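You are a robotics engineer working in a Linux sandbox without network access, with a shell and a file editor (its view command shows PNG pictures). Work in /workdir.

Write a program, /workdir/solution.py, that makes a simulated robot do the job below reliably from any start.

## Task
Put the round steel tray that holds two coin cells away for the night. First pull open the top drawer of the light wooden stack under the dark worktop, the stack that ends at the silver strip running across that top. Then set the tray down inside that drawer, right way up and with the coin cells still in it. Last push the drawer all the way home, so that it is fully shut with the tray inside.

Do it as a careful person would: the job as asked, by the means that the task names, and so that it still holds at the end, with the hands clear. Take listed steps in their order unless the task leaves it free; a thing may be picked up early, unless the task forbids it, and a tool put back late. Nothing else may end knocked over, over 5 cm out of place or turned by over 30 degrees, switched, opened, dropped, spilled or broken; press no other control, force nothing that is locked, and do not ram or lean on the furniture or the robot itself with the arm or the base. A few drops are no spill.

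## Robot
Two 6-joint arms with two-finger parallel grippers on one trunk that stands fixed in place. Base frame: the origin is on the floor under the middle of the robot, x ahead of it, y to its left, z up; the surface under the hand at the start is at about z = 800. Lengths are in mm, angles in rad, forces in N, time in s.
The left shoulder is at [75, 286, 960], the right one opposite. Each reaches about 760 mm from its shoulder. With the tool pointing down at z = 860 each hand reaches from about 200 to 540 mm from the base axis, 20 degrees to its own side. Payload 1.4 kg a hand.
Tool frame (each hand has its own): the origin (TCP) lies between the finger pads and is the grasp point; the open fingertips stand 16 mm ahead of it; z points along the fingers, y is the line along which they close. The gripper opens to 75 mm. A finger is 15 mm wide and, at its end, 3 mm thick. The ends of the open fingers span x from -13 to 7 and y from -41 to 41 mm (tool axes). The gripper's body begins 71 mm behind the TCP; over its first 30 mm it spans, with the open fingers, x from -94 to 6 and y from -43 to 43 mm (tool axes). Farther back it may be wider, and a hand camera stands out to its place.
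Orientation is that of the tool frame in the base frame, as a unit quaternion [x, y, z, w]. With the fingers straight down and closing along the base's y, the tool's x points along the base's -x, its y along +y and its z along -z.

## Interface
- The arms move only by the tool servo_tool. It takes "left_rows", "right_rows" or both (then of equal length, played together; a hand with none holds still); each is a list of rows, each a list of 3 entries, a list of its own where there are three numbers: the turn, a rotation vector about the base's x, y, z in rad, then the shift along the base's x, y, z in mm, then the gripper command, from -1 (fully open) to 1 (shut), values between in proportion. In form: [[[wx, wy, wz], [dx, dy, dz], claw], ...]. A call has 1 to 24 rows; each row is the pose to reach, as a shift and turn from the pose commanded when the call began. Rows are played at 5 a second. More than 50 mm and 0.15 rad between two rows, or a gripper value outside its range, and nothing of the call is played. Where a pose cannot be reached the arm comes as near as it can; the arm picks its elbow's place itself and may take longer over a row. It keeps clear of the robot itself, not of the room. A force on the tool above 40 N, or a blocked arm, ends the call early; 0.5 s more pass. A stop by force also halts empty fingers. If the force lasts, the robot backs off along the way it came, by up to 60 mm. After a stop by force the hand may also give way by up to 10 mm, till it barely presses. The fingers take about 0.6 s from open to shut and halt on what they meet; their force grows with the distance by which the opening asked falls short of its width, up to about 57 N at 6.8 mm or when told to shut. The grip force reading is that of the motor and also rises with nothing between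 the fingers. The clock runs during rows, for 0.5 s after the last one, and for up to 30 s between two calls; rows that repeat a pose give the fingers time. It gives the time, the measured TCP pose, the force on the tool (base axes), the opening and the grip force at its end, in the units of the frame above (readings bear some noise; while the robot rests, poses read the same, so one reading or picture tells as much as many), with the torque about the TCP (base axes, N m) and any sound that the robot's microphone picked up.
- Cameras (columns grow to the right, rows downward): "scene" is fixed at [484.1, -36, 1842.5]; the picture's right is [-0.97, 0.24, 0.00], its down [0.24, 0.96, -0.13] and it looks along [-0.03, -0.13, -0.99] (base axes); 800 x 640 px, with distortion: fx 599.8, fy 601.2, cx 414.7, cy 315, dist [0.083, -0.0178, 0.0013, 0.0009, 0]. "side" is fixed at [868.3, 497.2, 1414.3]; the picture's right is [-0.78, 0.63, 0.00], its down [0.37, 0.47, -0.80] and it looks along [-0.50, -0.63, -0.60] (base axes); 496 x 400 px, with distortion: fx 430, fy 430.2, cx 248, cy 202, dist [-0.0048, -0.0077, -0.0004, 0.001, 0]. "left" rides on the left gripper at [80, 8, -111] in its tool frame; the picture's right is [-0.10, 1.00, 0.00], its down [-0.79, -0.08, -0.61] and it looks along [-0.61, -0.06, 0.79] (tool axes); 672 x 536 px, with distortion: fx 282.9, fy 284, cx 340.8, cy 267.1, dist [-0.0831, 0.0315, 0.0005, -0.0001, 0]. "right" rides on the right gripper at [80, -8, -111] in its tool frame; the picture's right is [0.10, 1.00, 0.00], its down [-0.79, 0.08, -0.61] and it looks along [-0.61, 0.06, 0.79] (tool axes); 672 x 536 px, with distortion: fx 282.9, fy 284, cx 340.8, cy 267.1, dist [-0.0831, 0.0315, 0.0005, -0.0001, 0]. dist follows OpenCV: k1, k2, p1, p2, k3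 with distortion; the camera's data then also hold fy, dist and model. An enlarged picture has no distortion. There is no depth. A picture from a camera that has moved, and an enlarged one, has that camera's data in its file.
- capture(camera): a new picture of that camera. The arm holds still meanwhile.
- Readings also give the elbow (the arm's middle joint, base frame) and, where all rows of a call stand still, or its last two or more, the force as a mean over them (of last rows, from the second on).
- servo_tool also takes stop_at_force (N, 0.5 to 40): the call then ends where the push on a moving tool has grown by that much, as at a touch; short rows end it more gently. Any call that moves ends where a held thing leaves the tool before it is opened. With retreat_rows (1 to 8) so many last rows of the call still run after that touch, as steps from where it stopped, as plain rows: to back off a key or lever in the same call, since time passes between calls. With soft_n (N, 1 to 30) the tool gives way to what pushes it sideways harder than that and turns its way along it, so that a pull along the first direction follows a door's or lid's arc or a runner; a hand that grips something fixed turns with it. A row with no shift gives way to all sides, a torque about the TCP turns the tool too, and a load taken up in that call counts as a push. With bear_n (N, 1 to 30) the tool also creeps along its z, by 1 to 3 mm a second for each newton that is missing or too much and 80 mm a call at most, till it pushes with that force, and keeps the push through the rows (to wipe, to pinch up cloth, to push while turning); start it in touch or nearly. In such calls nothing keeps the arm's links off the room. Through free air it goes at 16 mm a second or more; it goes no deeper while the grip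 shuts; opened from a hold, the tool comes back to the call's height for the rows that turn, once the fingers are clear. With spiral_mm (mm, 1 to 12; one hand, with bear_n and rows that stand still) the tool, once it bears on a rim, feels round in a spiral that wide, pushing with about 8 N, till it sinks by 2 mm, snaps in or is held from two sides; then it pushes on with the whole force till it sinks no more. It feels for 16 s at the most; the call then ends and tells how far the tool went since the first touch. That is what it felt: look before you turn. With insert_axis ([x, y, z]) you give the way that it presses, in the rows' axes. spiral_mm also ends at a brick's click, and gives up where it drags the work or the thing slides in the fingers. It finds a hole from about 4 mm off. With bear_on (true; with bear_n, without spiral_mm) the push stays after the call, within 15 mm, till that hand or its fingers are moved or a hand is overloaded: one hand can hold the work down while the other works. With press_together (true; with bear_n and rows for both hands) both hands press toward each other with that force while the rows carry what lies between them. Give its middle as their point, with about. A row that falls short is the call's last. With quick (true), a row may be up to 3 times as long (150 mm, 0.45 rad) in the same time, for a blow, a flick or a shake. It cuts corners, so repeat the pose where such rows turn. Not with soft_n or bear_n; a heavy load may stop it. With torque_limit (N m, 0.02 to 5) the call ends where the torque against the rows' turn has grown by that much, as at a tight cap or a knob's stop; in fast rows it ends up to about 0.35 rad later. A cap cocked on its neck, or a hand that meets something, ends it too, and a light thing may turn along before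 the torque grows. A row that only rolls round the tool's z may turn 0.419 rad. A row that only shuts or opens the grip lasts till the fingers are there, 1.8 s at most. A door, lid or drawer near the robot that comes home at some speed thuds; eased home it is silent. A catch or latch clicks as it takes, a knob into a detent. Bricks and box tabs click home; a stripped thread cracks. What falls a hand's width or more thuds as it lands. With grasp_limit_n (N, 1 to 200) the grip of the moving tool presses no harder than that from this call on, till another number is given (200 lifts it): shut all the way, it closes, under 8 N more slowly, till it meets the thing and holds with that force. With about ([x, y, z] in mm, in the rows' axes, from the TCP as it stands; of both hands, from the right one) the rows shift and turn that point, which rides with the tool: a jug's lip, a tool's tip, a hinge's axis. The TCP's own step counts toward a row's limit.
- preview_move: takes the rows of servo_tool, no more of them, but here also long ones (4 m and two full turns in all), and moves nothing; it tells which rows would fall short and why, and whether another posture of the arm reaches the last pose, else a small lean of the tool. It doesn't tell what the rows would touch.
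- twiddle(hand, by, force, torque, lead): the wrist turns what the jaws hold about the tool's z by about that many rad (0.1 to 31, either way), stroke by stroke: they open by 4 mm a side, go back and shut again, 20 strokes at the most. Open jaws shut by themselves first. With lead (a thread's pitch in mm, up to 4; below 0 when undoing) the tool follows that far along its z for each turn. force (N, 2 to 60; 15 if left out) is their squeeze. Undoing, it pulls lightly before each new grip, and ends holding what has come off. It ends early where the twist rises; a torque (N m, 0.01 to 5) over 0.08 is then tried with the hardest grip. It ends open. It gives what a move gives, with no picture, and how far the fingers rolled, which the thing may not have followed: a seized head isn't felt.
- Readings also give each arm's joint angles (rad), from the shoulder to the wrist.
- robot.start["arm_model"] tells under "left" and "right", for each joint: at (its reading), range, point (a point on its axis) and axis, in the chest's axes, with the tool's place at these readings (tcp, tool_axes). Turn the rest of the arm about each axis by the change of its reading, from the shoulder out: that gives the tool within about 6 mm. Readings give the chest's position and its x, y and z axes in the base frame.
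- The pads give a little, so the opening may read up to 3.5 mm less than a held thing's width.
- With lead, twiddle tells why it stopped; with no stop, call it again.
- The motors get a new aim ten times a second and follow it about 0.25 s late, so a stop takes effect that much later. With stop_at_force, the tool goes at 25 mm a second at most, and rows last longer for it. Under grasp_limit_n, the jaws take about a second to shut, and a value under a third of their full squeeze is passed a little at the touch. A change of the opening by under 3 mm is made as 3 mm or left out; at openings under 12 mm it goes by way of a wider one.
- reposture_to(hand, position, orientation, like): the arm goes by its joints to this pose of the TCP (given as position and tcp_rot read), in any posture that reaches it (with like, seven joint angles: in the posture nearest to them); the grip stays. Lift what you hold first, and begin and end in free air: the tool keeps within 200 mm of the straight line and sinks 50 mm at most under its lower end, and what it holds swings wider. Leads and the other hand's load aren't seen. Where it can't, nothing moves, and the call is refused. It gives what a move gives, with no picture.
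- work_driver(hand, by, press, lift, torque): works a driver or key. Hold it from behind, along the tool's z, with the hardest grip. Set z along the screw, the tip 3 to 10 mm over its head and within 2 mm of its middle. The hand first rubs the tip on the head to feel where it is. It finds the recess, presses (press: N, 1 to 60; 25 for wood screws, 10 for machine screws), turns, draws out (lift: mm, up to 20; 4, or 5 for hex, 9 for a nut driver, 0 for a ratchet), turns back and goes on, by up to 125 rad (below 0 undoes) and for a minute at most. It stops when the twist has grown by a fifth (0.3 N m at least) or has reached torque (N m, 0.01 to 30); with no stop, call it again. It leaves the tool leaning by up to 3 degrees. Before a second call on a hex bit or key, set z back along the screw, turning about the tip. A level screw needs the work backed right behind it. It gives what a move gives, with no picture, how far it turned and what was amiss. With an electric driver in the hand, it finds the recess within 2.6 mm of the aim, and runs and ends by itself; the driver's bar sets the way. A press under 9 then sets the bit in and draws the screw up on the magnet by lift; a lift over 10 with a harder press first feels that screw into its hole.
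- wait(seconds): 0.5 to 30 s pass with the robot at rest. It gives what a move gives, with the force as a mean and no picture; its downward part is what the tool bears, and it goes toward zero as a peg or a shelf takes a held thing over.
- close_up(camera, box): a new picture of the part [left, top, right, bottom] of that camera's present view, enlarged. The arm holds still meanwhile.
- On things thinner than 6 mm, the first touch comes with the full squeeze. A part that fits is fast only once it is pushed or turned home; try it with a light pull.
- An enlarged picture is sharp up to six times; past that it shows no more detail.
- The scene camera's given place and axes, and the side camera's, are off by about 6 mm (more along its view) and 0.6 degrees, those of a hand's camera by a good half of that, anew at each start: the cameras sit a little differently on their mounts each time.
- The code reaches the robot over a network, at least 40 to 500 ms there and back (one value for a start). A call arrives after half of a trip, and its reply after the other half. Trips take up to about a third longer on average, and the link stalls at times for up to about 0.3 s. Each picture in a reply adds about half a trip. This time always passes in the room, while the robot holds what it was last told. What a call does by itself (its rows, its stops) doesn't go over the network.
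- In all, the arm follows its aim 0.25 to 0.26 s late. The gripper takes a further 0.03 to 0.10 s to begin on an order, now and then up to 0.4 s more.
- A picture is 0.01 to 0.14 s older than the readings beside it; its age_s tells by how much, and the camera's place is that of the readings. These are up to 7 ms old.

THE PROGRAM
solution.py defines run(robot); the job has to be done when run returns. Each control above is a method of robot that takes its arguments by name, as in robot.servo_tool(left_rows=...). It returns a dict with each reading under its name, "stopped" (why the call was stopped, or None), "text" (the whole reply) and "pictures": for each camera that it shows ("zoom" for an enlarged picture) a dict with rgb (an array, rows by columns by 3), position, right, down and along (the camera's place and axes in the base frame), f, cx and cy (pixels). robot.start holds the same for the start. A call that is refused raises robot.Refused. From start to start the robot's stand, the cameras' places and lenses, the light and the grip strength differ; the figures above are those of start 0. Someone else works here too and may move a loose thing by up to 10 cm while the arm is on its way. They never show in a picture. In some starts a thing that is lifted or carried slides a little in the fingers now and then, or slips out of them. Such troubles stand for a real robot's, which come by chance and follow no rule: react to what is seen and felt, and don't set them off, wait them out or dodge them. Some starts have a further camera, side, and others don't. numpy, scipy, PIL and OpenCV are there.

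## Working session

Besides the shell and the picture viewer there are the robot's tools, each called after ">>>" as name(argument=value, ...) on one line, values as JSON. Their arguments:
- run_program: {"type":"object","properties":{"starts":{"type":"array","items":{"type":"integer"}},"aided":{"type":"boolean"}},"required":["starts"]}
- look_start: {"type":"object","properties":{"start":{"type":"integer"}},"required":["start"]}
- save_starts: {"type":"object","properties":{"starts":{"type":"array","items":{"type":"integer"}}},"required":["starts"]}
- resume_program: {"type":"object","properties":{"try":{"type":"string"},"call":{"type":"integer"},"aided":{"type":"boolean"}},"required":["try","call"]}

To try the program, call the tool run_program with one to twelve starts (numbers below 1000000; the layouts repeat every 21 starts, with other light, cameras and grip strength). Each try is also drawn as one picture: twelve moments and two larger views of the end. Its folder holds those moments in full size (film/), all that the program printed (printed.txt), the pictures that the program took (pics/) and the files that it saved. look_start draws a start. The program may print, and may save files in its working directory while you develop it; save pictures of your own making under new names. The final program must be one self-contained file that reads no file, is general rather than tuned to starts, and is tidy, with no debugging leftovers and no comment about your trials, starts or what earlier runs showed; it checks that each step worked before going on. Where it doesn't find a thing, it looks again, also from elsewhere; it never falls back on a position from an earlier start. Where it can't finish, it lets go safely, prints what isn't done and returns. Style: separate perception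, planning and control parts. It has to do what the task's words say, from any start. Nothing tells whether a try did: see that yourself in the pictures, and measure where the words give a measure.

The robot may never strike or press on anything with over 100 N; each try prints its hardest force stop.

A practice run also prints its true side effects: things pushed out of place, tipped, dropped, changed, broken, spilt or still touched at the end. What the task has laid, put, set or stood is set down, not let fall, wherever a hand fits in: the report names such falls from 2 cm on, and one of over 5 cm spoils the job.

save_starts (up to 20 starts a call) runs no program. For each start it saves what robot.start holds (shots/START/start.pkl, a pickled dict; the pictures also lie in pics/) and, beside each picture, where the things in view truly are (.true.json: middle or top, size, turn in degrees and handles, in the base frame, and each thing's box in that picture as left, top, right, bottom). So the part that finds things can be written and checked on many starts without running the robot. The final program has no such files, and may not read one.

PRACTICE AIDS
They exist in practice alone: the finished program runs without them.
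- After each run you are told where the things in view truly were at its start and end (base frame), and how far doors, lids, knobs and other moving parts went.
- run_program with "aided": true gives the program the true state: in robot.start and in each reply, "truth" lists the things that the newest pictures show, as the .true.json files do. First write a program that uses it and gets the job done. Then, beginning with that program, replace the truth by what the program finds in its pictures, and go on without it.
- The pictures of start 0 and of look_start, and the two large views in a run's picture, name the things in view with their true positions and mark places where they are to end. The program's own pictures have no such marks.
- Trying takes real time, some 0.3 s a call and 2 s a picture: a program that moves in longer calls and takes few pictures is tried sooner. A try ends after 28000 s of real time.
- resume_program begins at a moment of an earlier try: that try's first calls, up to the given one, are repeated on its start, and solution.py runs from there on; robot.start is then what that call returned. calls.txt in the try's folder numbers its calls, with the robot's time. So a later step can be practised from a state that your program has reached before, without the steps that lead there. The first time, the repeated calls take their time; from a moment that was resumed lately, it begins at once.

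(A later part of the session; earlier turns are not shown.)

View /tmp/m0.png

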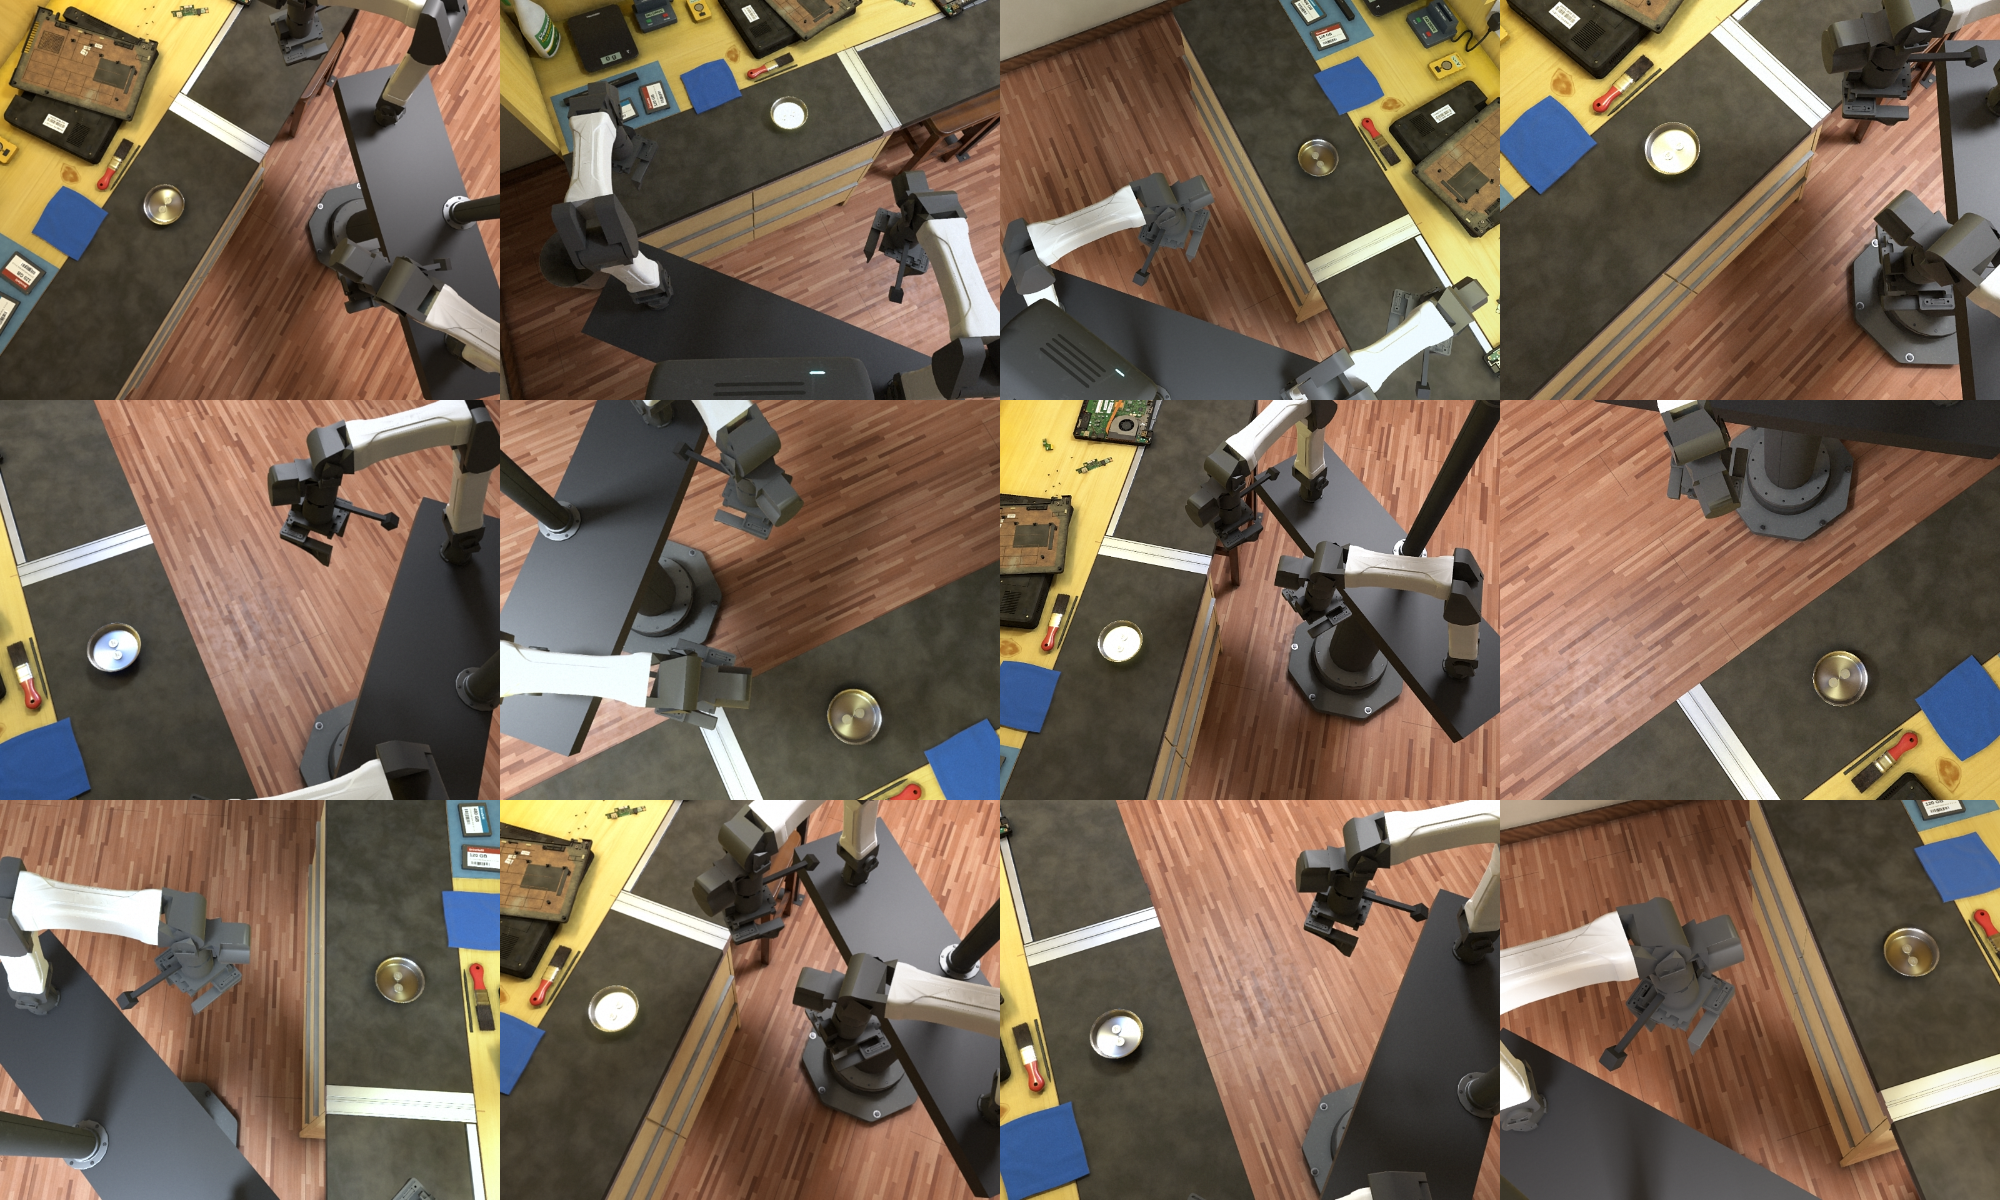

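View /tmp/m1.png

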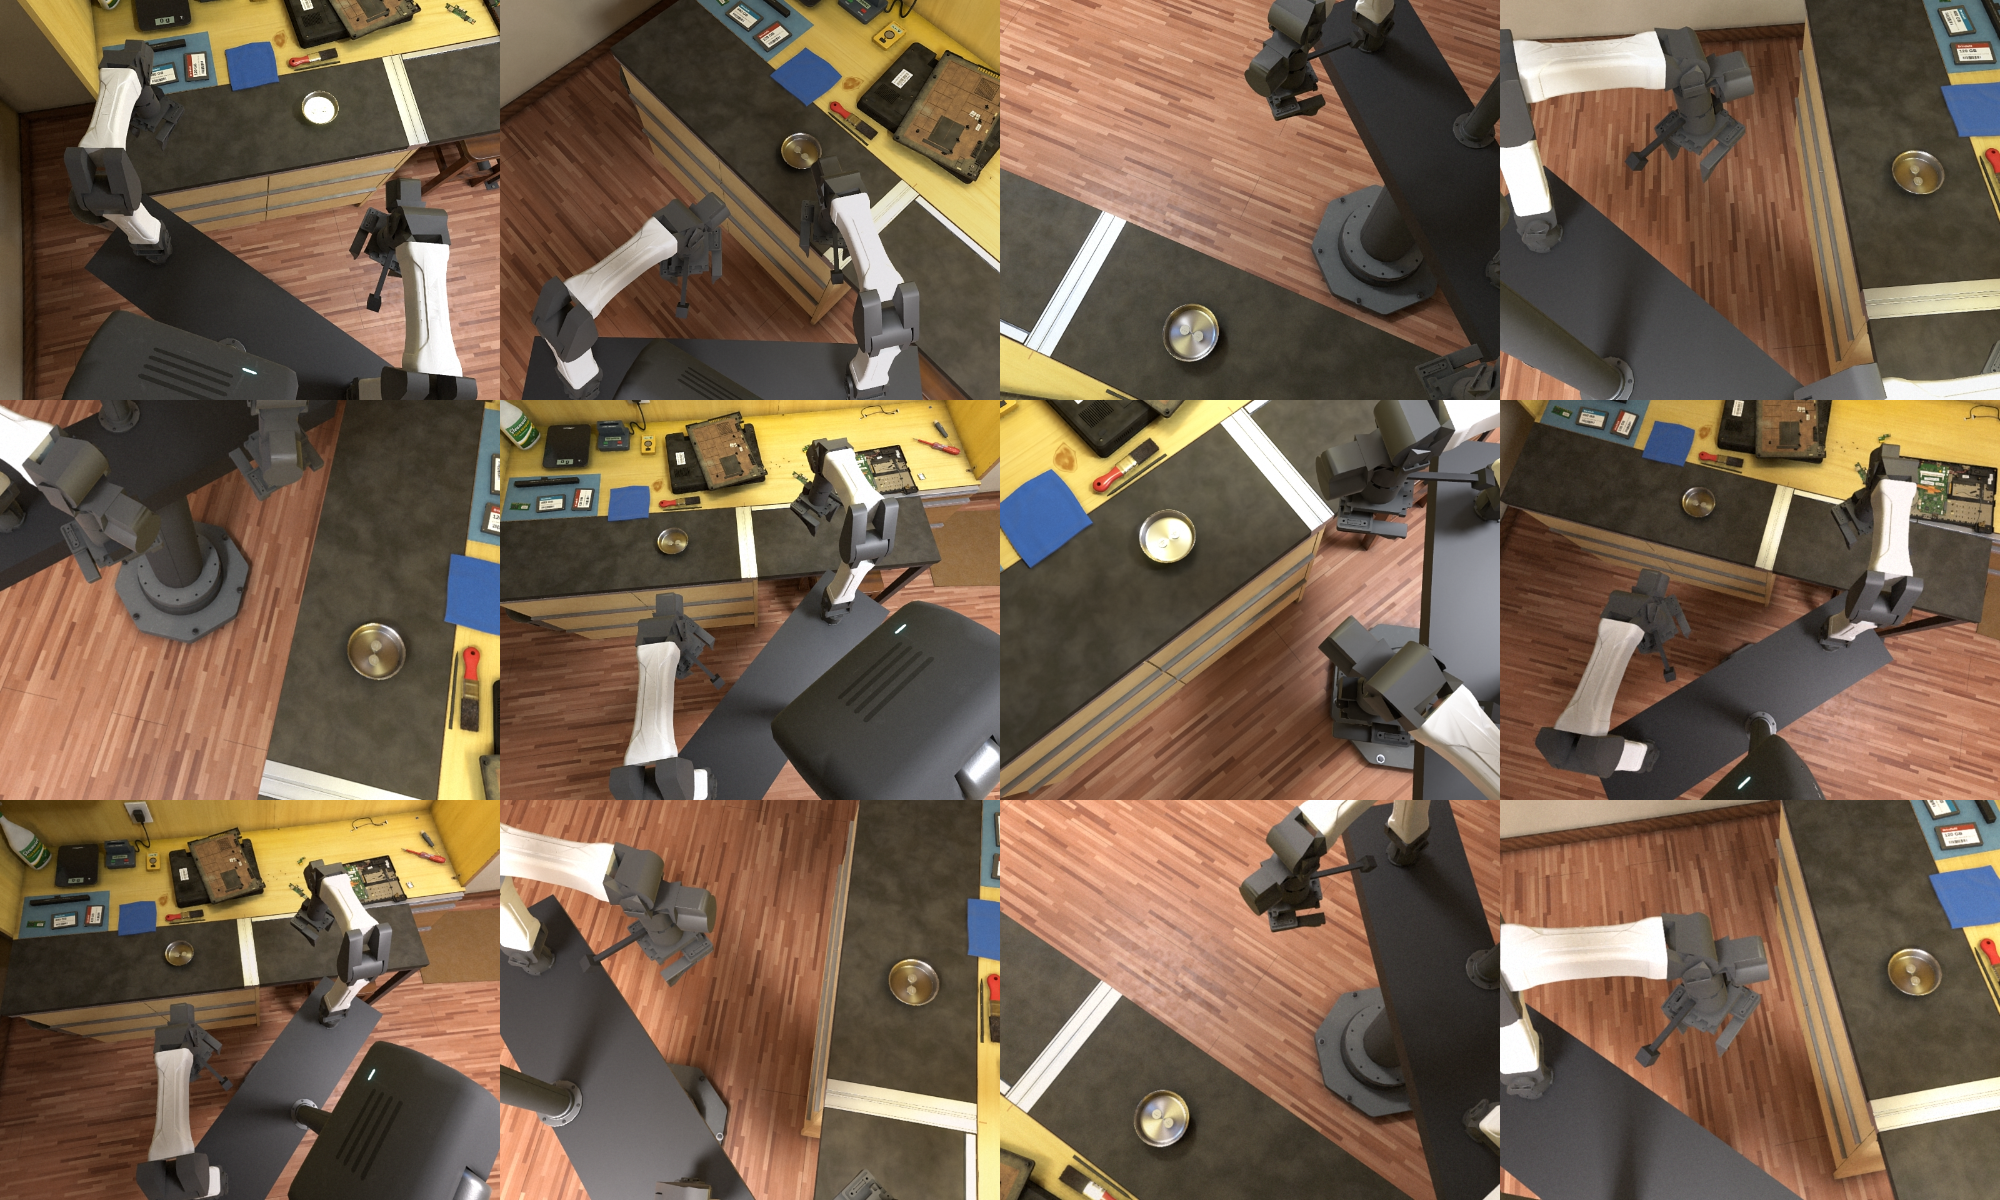

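```bash
cd /workdir; python3 -c "
import cv2, numpy as np
ims=[cv2.resize(cv2.imread(f'/workdir/shots/{i}/pics/000_side.png'),(496,400)) for i in range(12)]
cv2.imwrite(f'/tmp/m0.png',np.vstack([np.hstack(ims[r*4:r*4+4]) for r in range(3)]))
ims=[cv2.imread(f'/workdir/shots/{i}/pics/000_{c}.png') for i in (1,2,3) for c in ('left','right')]
cv2.imwrite(f'/tmp/m1.png',np.vstack([np.hstack(ims[0::2]),np.hstack(ims[1::2])]))
"; cat shots/1/pics/000_scene.true.json; echo; cat shots/20/pics/000_scene.true.json
```

```text
{"time_s": 0.0, "things": [{"name": "left top drawer", "centre": [720.0, 156.0, 635.0], "handles": [[595.0, 31.0, 759.0]], "moves": "slides", "axis": [-0.71, -0.71, 0.0], "now": 0.0, "shut_open": [0.0, 360.0], "box": [403, 211, 628, 332]}, {"name": "steel parts dish", "centre": [672.0, 177.0, 815.0], "size": [110.0, 107.0, 30.0], "yaw": -45.0, "tilt": 0, "foot_top_z": [800.0, 830.0], "box": [433, 154, 493, 208]}, {"name": "480 GB drive", "centre": [498.0, 654.0, 805.0], "size": [100.0, 70.0, 7.0], "yaw": -41.0, "tilt": 0, "foot_top_z": [802.0, 809.0], "box": [191, 155, 223, 197]}, {"name": "8 GB memory module", "centre": [417.0, 728.0, 803.0], "size": [68.0, 30.0, 2.0], "yaw": -51.0, "tilt": 0, "foot_top_z": [802.0, 804.0]}, {"name": "far left top drawer", "centre": [390.0, 486.0, 635.0], "handles": [[265.0, 360.0, 759.0]], "moves": "slides", "axis": [-0.71, -0.71, 0.0], "now": 0.0, "shut_open": [0.0, 360.0], "box": [220, 304, 406, 397]}, {"name": "antistatic pad", "centre": [523.0, 679.0, 801.0], "size": [340.0, 200.0, 2.0], "yaw": -45.0, "tilt": 0, "foot_top_z": [800.0, 802.0], "box": [79, 94, 290, 245]}, {"name": "used 120 GB drive", "centre": [587.0, 580.0, 805.0], "size": [100.0, 70.0, 7.0], "yaw": 41.0, "tilt": 0, "foot_top_z": [802.0, 809.0], "box": [222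, 128, 273, 184]}, {"name": "laptop battery pack", "centre": [557.0, 741.0, 811.0], "size": [226.0, 35.0, 18.0], "yaw": -43.0, "tilt": 0, "foot_top_z": [802.0, 820.0], "box": [100, 113, 223, 172]}]}
{"time_s": 0.0, "things": [{"name": "left top drawer", "centre": [651.0, -225.0, 635.0], "handles": [[526.0, -100.0, 759.0]], "moves": "slides", "axis": [-0.71, 0.71, 0.0], "now": 0.0, "shut_open": [0.0, 360.0], "box": [221, 202, 408, 340]}, {"name": "steel parts dish", "centre": [672.0, -177.0, 815.0], "size": [110.0, 107.0, 30.0], "yaw": -135.0, "tilt": 0, "foot_top_z": [800.0, 830.0], "box": [264, 224, 309, 265]}, {"name": "cooling fan", "centre": [335.0, -791.0, 814.0], "moves": "turns", "axis": [0.0, 0.0, 1.0], "pivot": [335.0, -791.0, 814.0], "now": -0.0, "shut_open": [0.0, 360.0]}, {"name": "usb board", "centre": [480.0, -727.0, 803.0], "size": [34.0, 110.0, 6.0], "yaw": 84.0, "tilt": 0, "foot_top_z": [800.0, 806.0], "box": [461, 133, 495, 159]}, {"name": "clock battery", "centre": [434.0, -806.0, 819.0], "size": [29.0, 21.0, 4.0], "yaw": -130.0, "tilt": 0, "foot_top_z": [817.0, 821.0]}, {"name": "clock battery lead", "centre": [425.0, -835.0, 818.0], "corners": [[424.0, -850.0, 817.0], [428.0, -820.0, 819.0], [428.0, -820.0, 819.0], [424.0, -850.0, 817.0]], "top_z": 819.0}, {"name": "opened laptop", "centre": [288.0, -897.0, 814.0], "size": [340.0, 236.0, 14.0], "yaw": -130.0, "tilt": 0, "foot_top_z": [807.0, 821.0], "box": [546, 87, 654, 168]}]}
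```

View /tmp/m0.png

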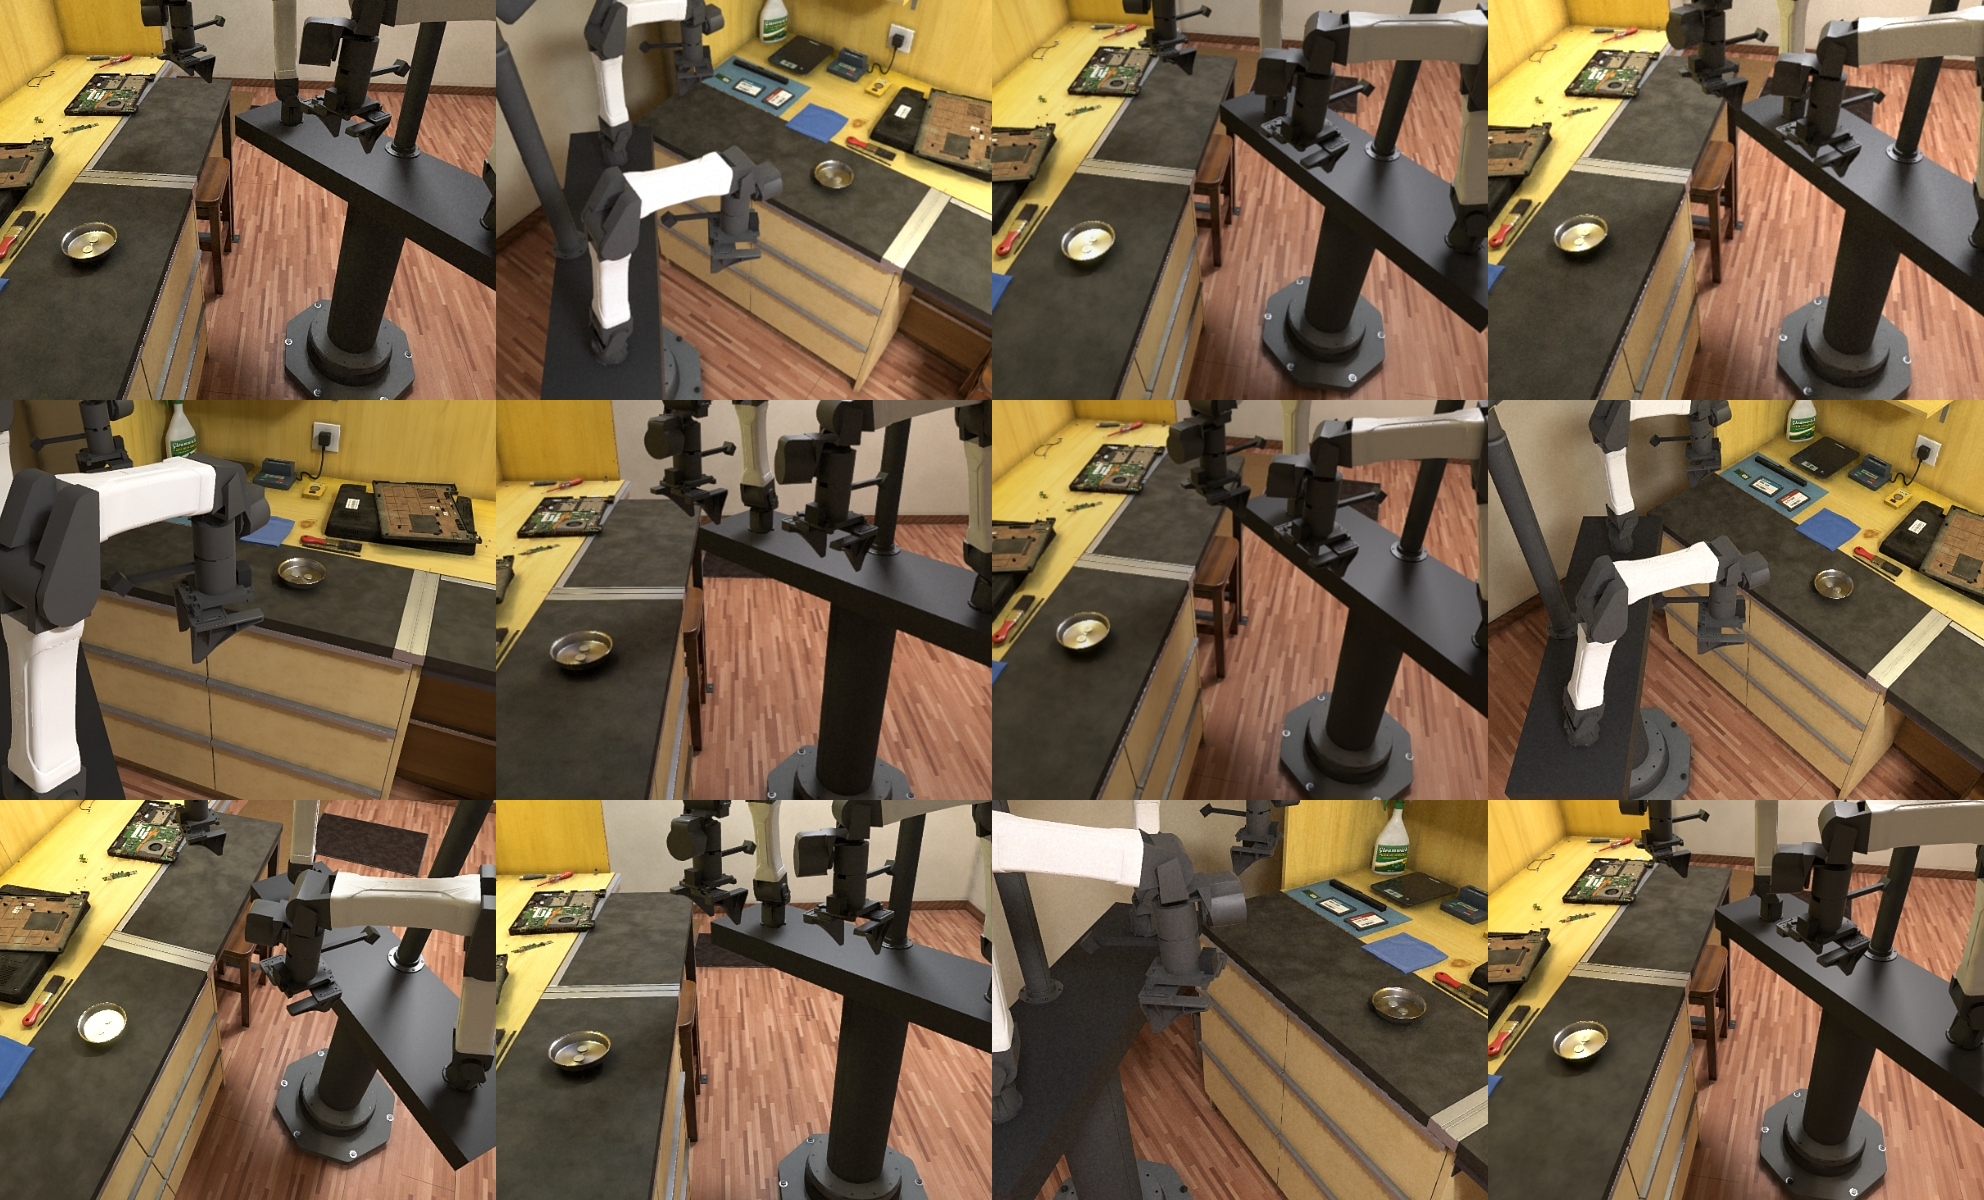

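View /tmp/m1.png

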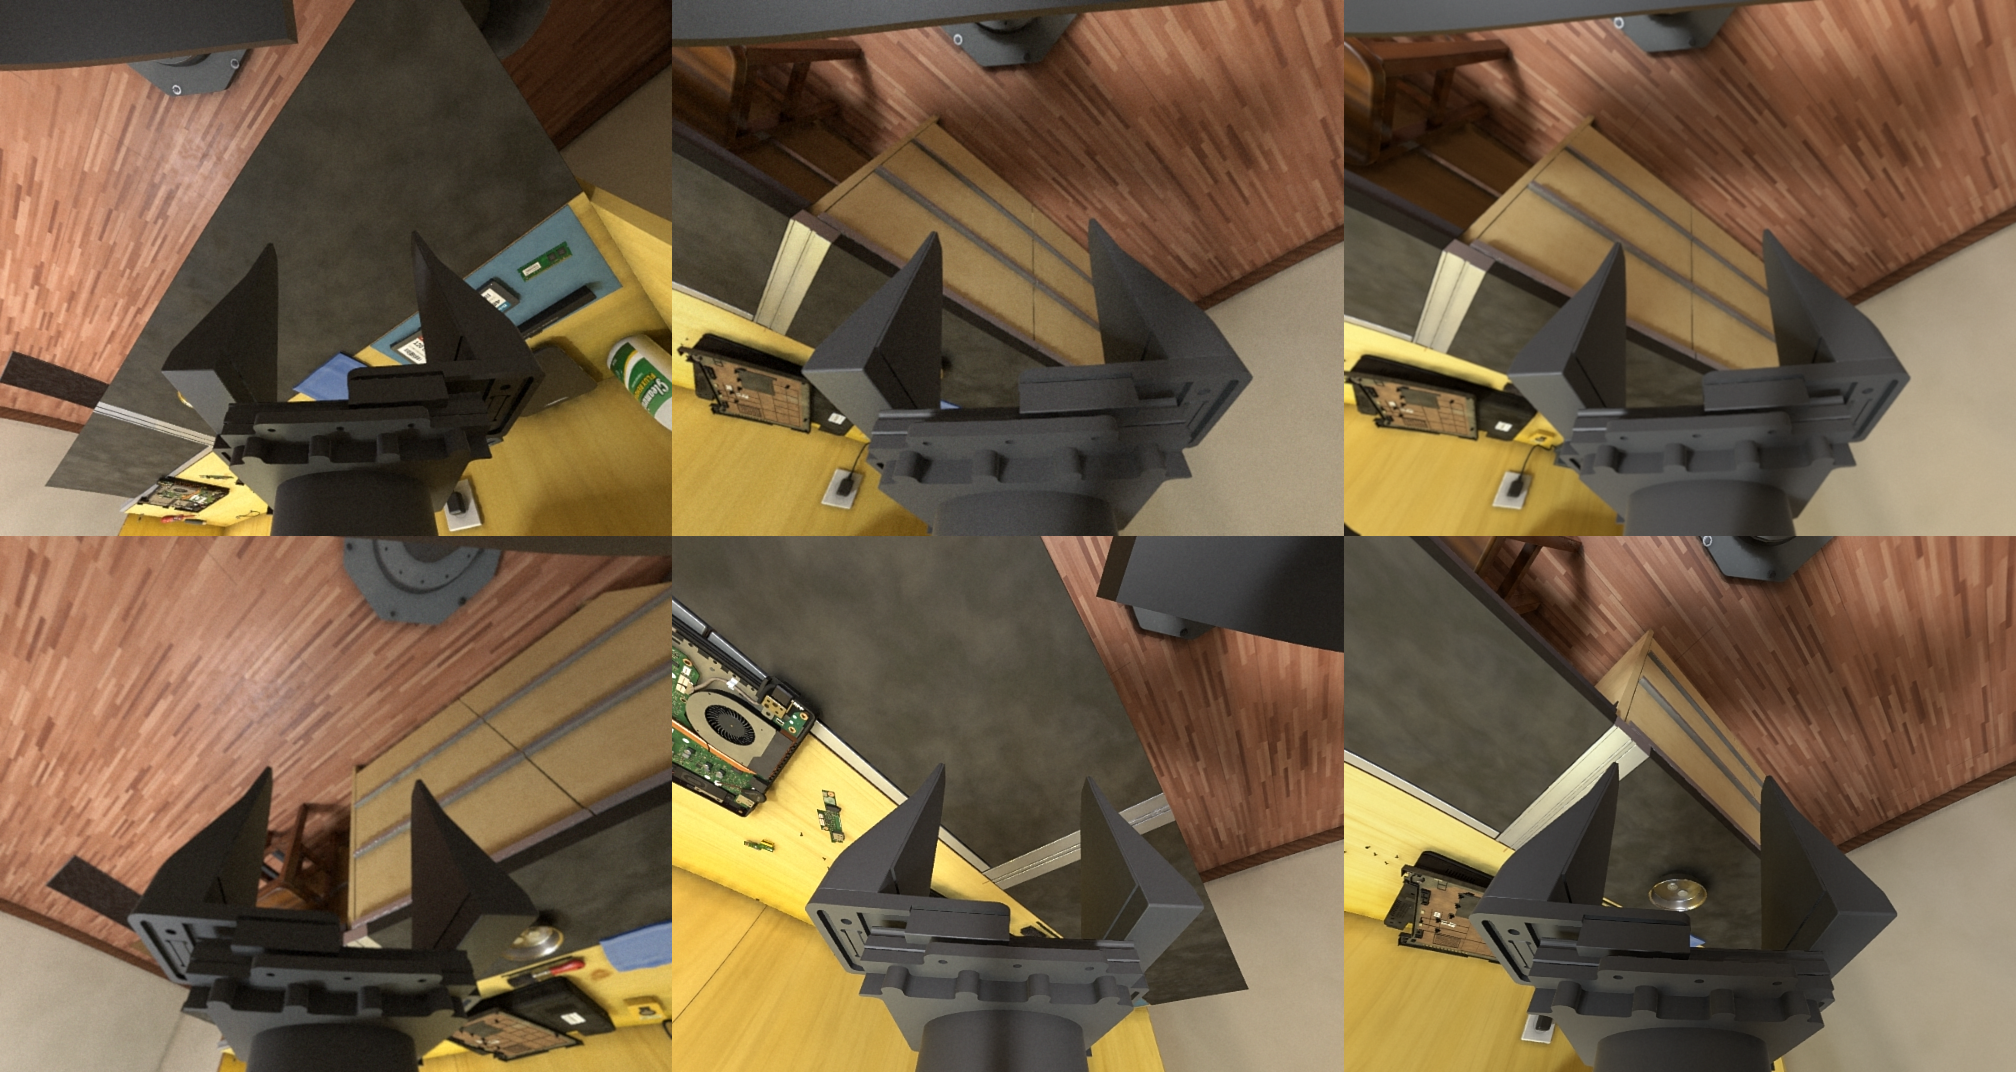

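```bash
mkdir -p /workdir/dev; cd /workdir/dev; cat > kin0.py <<'EOF'
import pickle, numpy as np
from scipy.spatial.transform import Rotation as Rot
np.set_printoptions(precision=2, suppress=True)
for st in (0,1,2):
  s=pickle.load(open(f'/workdir/shots/{st}/start.pkl','rb'))
  for h in ('left','right'):
    m=s['arm_model'][h]
    P=np.array(m['point']);A=np.array(m['axis']);q=-np.array(m['at'])
    R=np.eye(3);t=np.zeros(3);pts=[];axs=[]
    for i in range(7):
        pts.append(R@P[i]+t);axs.append(R@A[i])
        if np.linalg.norm(A[i])<.5: continue
        Ri=Rot.from_rotvec(A[i]*q[i]).as_matrix()
        t=R@(P[i]-Ri@P[i])+t;R=R@Ri
    print(st,h);print(np.hstack([pts,axs]));print(R@m['tcp']+t, (R@np.array(m['tool_axes']).T).T.ravel())
EOF
python3 kin0.py
```

```text
0 left
[[ 60.   300.   -40.9    0.     0.    -1.  ]
 [ 80.03 299.97   0.    -0.     1.     0.  ]
 [ 80.03 299.97   0.     0.     0.     0.  ]
 [ 79.99 299.93 263.99  -0.     1.    -0.  ]
 [ 20.03 299.97 509.    -0.     1.    -0.  ]
 [-19.52 300.02 582.98  -1.    -0.     0.  ]
 [ 20.04 264.69 582.96   0.     1.    -0.  ]]
[ 63.99 133.67 582.9 ] [ 1.  0. -0.  0.  0.  1. -0. -1.  0.]
0 right
[[  60.   -300.    -40.9     0.      0.      1.  ]
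 [  79.99 -300.03   -0.      0.      1.      0.  ]
 [  79.99 -300.03   -0.      0.      0.      0.  ]
 [  79.97 -299.97  264.      0.      1.      0.  ]
 [  19.92 -299.91  509.      0.      1.      0.  ]
 [ -19.58 -299.98  583.04    1.     -0.      0.  ]
 [  19.89 -264.72  583.02    0.      1.     -0.  ]]
[  63.98 -133.73  583.06] [ 1. -0.  0.  0. -0. -1.  0.  1. -0.]
1 left
[[ 60.   300.   -40.9    0.     0.    -1.  ]
 [ 79.97 299.98   0.     0.     1.     0.  ]
 [ 79.97 299.98   0.     0.     0.     0.  ]
 [ 80.02 299.96 264.     0.     1.     0.  ]
 [ 20.05 299.95 508.97   0.     1.    -0.  ]
 [-19.43 299.99 582.95  -1.     0.    -0.  ]
 [ 20.02 264.67 582.98   0.     1.    -0.  ]]
[ 64.05 133.71 582.96] [ 1.  0.  0. -0.  0.  1. -0. -1.  0.]
1 right
[[  60.   -300.    -40.9     0.      0.      1.  ]
 [  79.99 -299.94    0.     -0.      1.      0.  ]
 [  79.99 -299.94    0.      0.      0.      0.  ]
 [  80.02 -299.94  264.01   -0.      1.      0.  ]
 [  20.   -300.    508.92   -0.      1.      0.  ]
 [ -19.61 -299.97  582.92    1.      0.      0.  ]
 [  19.88 -264.66  582.92   -0.      1.      0.  ]]
[  63.9  -133.7   582.97] [ 1.  0.  0.  0.  0. -1. -0.  1.  0.]
2 left
[[ 60.   300.   -40.9    0.     0.    -1.  ]
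 [ 80.01 299.93   0.     0.     1.     0.  ]
 [ 80.01 299.93   0.     0.     0.     0.  ]
 [ 80.03 299.94 263.96   0.     1.    -0.  ]
 [ 20.01 300.   508.97   0.     1.    -0.  ]
 [-19.42 300.02 582.97  -1.     0.    -0.  ]
 [ 20.07 264.72 582.98  -0.     1.     0.  ]]
[ 64.06 133.68 582.93] [ 1. -0.  0.  0. -0.  1.  0. -1. -0.]
2 right
[[  60.   -300.    -40.9     0.      0.      1.  ]
 [  80.02 -300.01    0.     -0.      1.      0.  ]
 [  80.02 -300.01    0.      0.      0.      0.  ]
 [  80.06 -299.98  264.04   -0.      1.      0.  ]
 [  20.18 -299.98  508.95   -0.      1.      0.  ]
 [ -19.32 -299.99  582.94    1.      0.     -0.  ]
 [  20.11 -264.67  582.99    0.      1.     -0.  ]]
[  64.07 -133.72  582.89] [ 1.  0. -0. -0. -0. -1.  0.  1. -0.]
```

>>> look_start(start=4)

```text
time_s: 0.0
left_position: [265.2, 462.0, 985.7]
left_tcp_rot: [-0.001, 1.0, 0.004, 0.0]
left_contact_force: [0.2, 0.6, -0.1]
left_wrist_torque: [0.03, -0.03, -0.03]
left_finger_gap: 75.1
left_grasp_force: 0.2
left_joint angles: [-0.572, 0.091, 0.0, 1.709, 1.337, 1.578, -0.571]
left_elbow: [96.9, 323.9, 1222.8]
right_position: [307.4, -126.8, 986.4]
right_tcp_rot: [-0.002, 1.0, 0.005, -0.001]
right_contact_force: [0.1, -0.7, 0.0]
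right_wrist_torque: [0.0, -0.01, 0.01]
right_finger_gap: 75.1
right_grasp_force: 0.1
right_joint angles: [0.532, 0.253, 0.0, 1.515, 1.37, 1.562, 0.527]
right_elbow: [134.0, -256.0, 1216.1]
chest position: [-0.0, -0.0, 960.0]
chest axes: [[1.0, 0.0004, 0.0], [-0.0004, 1.0, 0.0], [0.0, 0.0, 1.0]]
pictures: runs/003_start4/pics/000_scene.png, runs/003_start4/pics/000_right.png, runs/003_start4/pics/000_left.png, runs/003_start4/pics/000_side.png
```

```bash
cd /workdir/dev; cat > lib0.py <<'EOF'
import numpy as np, cv2, pickle, time
from scipy.spatial.transform import Rotation as Rot
np.set_printoptions(precision=2, suppress=True, linewidth=200)
UP=np.array([0,0,1.])
def unit(v): v=np.asarray(v,float); return v/np.linalg.norm(v)
def toolR(head, tilt, roll=0.):
    """head: horizontal unit vector; tilt deg from straight down toward head; roll about tool z"""
    h=unit([head[0],head[1],0]); t=np.radians(tilt)
    z=h*np.sin(t)-UP*np.cos(t); x=-h*np.cos(t)-UP*np.sin(t); y=np.cross(z,x)
    return np.column_stack([x,y,z])@Rot.from_rotvec([0,0,np.radians(roll)]).as_matrix()
class B:
    def __init__(s,robot):
        s.r=robot; s.last=robot.start; s.grip={h:(-1. if robot.start[h+'_finger_gap']>70 else 1-robot.start[h+'_finger_gap']/37.5) for h in ('left','right')}; s.n=0
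    def pos(s,h): return np.array(s.last[h+'_position'],float)
    def rot(s,h): return Rot.from_quat(s.last[h+'_tcp_rot']).as_matrix()
    def show(s,h,tag=''):
        l=s.last
        print(tag,h,'t',l['time_s'],'p',l[h+'_position'],'z',s.rot(h)[:,2],'y',s.rot(h)[:,1],'F',l[h+'_contact_force'],'gap',l[h+'_finger_gap'],l[h+'_grasp_force'],'q',l[h+'_joint angles'],'stop',l['stopped'])
    def call(s,h,rows,**k):
        s.last=s.r.servo_tool(**{h+'_rows':rows},**k); return s.last
    def move(s,h,p=None,R=None,grip=None,step=35,astep=0.13,tag='',**k):
        if grip is not None: s.grip[h]=grip
        for it in range(4):
            d=np.zeros(3) if p is None else np.asarray(p,float)-s.pos(h)
            w=np.zeros(3) if R is None else Rot.from_matrix(R@s.rot(h).T).as_rotvec()
            n=max(1,int(np.ceil(max(np.linalg.norm(d)/step,np.linalg.norm(w)/astep))))
            m=min(n,24)
            rows=[[(w*i/n).tolist(),(d*i/n).tolist(),float(s.grip[h])] for i in range(1,m+1)]
            s.call(h,rows,**k)
            if m==n or s.last['stopped']: break
        s.show(h,tag)
        return s.last
    def shift(s,h,d,**k): return s.move(h,s.pos(h)+np.asarray(d,float),**k)
    def snap(s,cam,box=None):
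        r=s.r.capture(camera=cam) if box is None else s.r.close_up(camera=cam,box=box)
        return r
EOF
cat > p1.py <<'EOF'
def run(robot):
    b=B(robot)
    H=np.array([595,31,759.]); out=unit([-1,-1,0]); inn=-out; right=np.cross(inn,UP)
    h='right'
    b.move(h,H+out*150+right*100+UP*120,toolR(inn,30))
    print(b.last['text']); print(b.last.keys(), b.last['pictures'].keys())
    r=b.snap(h); print(r['text'], r.keys())
    b.move(h,H+out*60+right*190+UP*0,toolR(inn,52))
    b.snap(h)
    b.move(h,H+out*40+right*200-UP*50,toolR(inn,70))
    b.snap(h)
    b.move(h,H+out*40+right*160+UP*40,toolR(inn,30))
    b.snap(h)
    b.snap('side')
    b.move(h,H+out*50+right*140-UP*10,toolR(inn+right*1.0,52))
    b.snap(h)
EOF
cat lib0.py p1.py > ../solution.py
```

```text
(no output)
```

>>> run_program(starts=[1], aided=true)

```text
start 1: the program ran to its end; ended at 10 s after 11 calls; force stops 0; side effects: none; picture: runs/004_start1/film.png
truly, at the start (base frame, mm): left top drawer middle [720.0, 156.0, 635.0], slid to 0.0 (shut 0.0, open 360.0); steel parts dish middle [672.0, 177.0, 815.0], turned -45.0 degrees; 480 GB drive middle [498.0, 654.0, 805.0], turned -41.0 degrees; 8 GB memory module middle [417.0, 728.0, 803.0], turned -51.0 degrees; far left top drawer middle [390.0, 486.0, 635.0], slid to 0.0 (shut 0.0, open 360.0); antistatic pad middle [523.0, 679.0, 801.0], turned -45.0 degrees; used 120 GB drive middle [587.0, 580.0, 805.0], turned 41.0 degrees; laptop battery pack middle [557.0, 741.0, 811.0], turned -43.0 degrees
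truly, at the end (base frame, mm): left top drawer middle [720.0, 156.0, 635.0], slid to 0.0 (shut 0.0, open 360.0); steel parts dish middle [672.0, 177.0, 815.0], turned -45.0 degrees; coin cell middle [682.0, 166.0, 816.0], turned -45.0 degrees; coin cell middle [661.0, 188.0, 816.0], turned -45.0 degrees; 480 GB drive middle [498.0, 654.0, 805.0], turned -41.0 degrees; 8 GB memory module middle [417.0, 728.0, 803.0], turned -51.0 degrees; far left top drawer middle [390.0, 486.0, 635.0], slid to 0.0 (shut 0.0, open 360.0); antistatic pad middle [523.0, 679.0, 801.0], turned -45.0 degrees; used 120 GB drive middle [587.0, 580.0, 805.0], turned 41.0 degrees; left second drawer middle [717.0, 154.0, 408.0], slid to 0.0 (shut 0.0, open 360.0); laptop battery pack middle [557.0, 741.0, 811.0], turned -43.0 degrees; nylon spudger middle [804.0, 267.0, 802.0], turned -44.0 degrees
truly, parts that move: left top drawer slides from 0 (shut) to 360 (open) mm: 0 at the start, 0 to 0 on the way, 0 at the end; far left top drawer slides from 0 (shut) to 360 (open) mm: 0 at the start, 0 to 0 on the way, 0 at the end; left second drawer slides from 0 (shut) to 360 (open) mm: 0 at the start, 0 to 0 on the way, 0 at the end
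 right t 2.4 p [557.5, -144.5, 884.3] z [ 0.36  0.35 -0.87] y [-0.7   0.71 -0.  ] F [-12.8, -1.9, -2.0] gap 75.0 0.0 q [0.26, 0.742, 0.0, 1.222, 0.71, 1.321, -0.463] stop None
time_s: 2.4
left_position: [264.6, 462.1, 985.0]
left_tcp_rot: [-0.002, 1.0, 0.005, -0.002]
left_contact_force: [-0.1, 0.4, 0.1]
left_wrist_torque: [0.01, 0.0, 0.0]
left_finger_gap: 75.0
left_grasp_force: 0.0
left_joint angles: [-0.572, 0.091, 0.0, 1.712, 1.337, 1.581, -0.569]
left_elbow: [97.1, 323.9, 1223.0]
right_position: [557.5, -144.5, 884.3]
right_tcp_rot: [-0.368, 0.893, 0.097, 0.241]
right_contact_force: [-12.8, -1.9, -2.0]
right_wrist_torque: [-0.05, -0.07, -0.07]
right_finger_gap: 75.0
right_grasp_force: 0.0
right_joint angles: [0.26, 0.742, 0.0, 1.222, 0.71, 1.321, -0.463]
right_elbow: [252.0, -249.0, 1155.1]
right joints allow a turn about the tool's z of: [2.618, -1.571]
chest position: [0.1, 0.0, 960.1]
chest axes: [[1.0, 0.0, 0.0], [0.0, 1.0, 0.0], [0.0, 0.0, 1.0]]
dict_keys(['stopped', 'text', 'time_s', 'left_position', 'left_tcp_rot', 'left_contact_force', 'left_wrist_torque', 'left_finger_gap', 'left_grasp_force', 'left_joint angles', 'left_elbow', 'right_position', 'right_tcp_rot', 'right_contact_force', 'right_wrist_torque', 'right_finger_gap', 'right_grasp_force', 'right_joint angles', 'right_elbow', "right joints allow a turn about the tool's z of", 'chest position', 'chest axes', 'truth', 'pictures']) dict_keys([])
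taken dict_keys(['stopped', 'text', 'taken', 'truth', 'pictures'])
 right t 4.4 p [686.2, -144.2, 757.2] z [ 0.56  0.56 -0.62] y [-0.71  0.7  -0.01] F [-11.7, -1.5, 3.1] gap 75.0 0.2 q [0.15, 1.264, 0.0, 0.927, 0.155, 1.086, -0.44] stop None
 right t 5.8 p [709.6, -141.4, 709.7] z [ 0.66  0.67 -0.35] y [-0.71  0.71  0.01] F [-5.2, 0.4, 5.1] gap 75.0 0.1 q [0.105, 1.464, 0.0, 0.974, -0.424, 0.935, -0.269] stop None
 right t 7.6 p [691.1, -123.1, 770.6] z [ 0.5   0.5  -0.71] y [-0.7   0.71  0.  ] F [-6.0, -1.5, 0.7] gap 75.0 0.0 q [0.201, 1.494, 0.0, 0.33, 0.63, 1.173, -0.435] stop None
 right t 9.9 p [633.7, -118.8, 706.2] z [ 0.7  -0.02 -0.71] y [-0.01  1.   -0.05] F [1.3, -1.7, -1.8] gap 74.6 0.1 q [0.367, 1.204, 0.0, 1.213, -0.012, 1.848, 0.227] stop None
```

```bash
cd /workdir; ls runs/004_start1 runs/004_start1/*/; cat runs/004_start1/calls.txt; cat > dev/mont.py <<'EOF'
import sys, cv2, numpy as np
out=sys.argv[1]; cols=int(sys.argv[2]); w=int(sys.argv[3]); fs=sys.argv[4:]
ims=[]
for f in fs:
    im=cv2.imread(f); h=int(w*0.8); s=min(w/im.shape[1],h/im.shape[0])
    im=cv2.resize(im,None,fx=s,fy=s,interpolation=cv2.INTER_AREA if s<1 else cv2.INTER_CUBIC)
    c=np.zeros((h,w,3),np.uint8); c[:min(h,im.shape[0]),:min(w,im.shape[1])]=im[:h,:w]
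    p=f.split('/'); cv2.putText(c,(p[-3] if len(p)>2 else '')+' '+p[-1],(3,14),0,0.5,(0,255,255),1); ims.append(c)
while len(ims)%cols: ims.append(np.zeros_like(ims[0]))
cv2.imwrite(out,np.vstack([np.hstack(ims[i:i+cols]) for i in range(0,len(ims),cols)]))
EOF
python3 dev/mont.py /tmp/m.png 3 672 $(ls runs/004_start1/pics/*.png | grep -v /000_)
```

```text
runs/004_start1:
calls.txt
film
film.png
pics
printed.txt
solution.py

runs/004_start1/film/:
00_0s.png
01_0s.png
02_0s.png
03_6s.png
04_6s.png
05_6s.png
06_6s.png
07_6s.png
08_6s.png
09_10s.png
10_10s.png
11_10s.png

runs/004_start1/pics/:
000_left.json
000_left.png
000_right.json
000_right.png
000_scene.json
000_scene.png
000_side.json
000_side.png
002_right.json
002_right.png
004_right.json
004_right.png
007_right.json
007_right.png
009_right.json
009_right.png
010_side.json
010_side.png
012_right.json
012_right.png
1 2.4 s servo_tool
2 2.5 s capture
3 4.4 s servo_tool
4 4.5 s capture
5 5.8 s servo_tool
6 5.9 s capture
7 7.6 s servo_tool
8 7.7 s capture
9 7.8 s capture
10 9.9 s servo_tool
11 10.0 s capture
```

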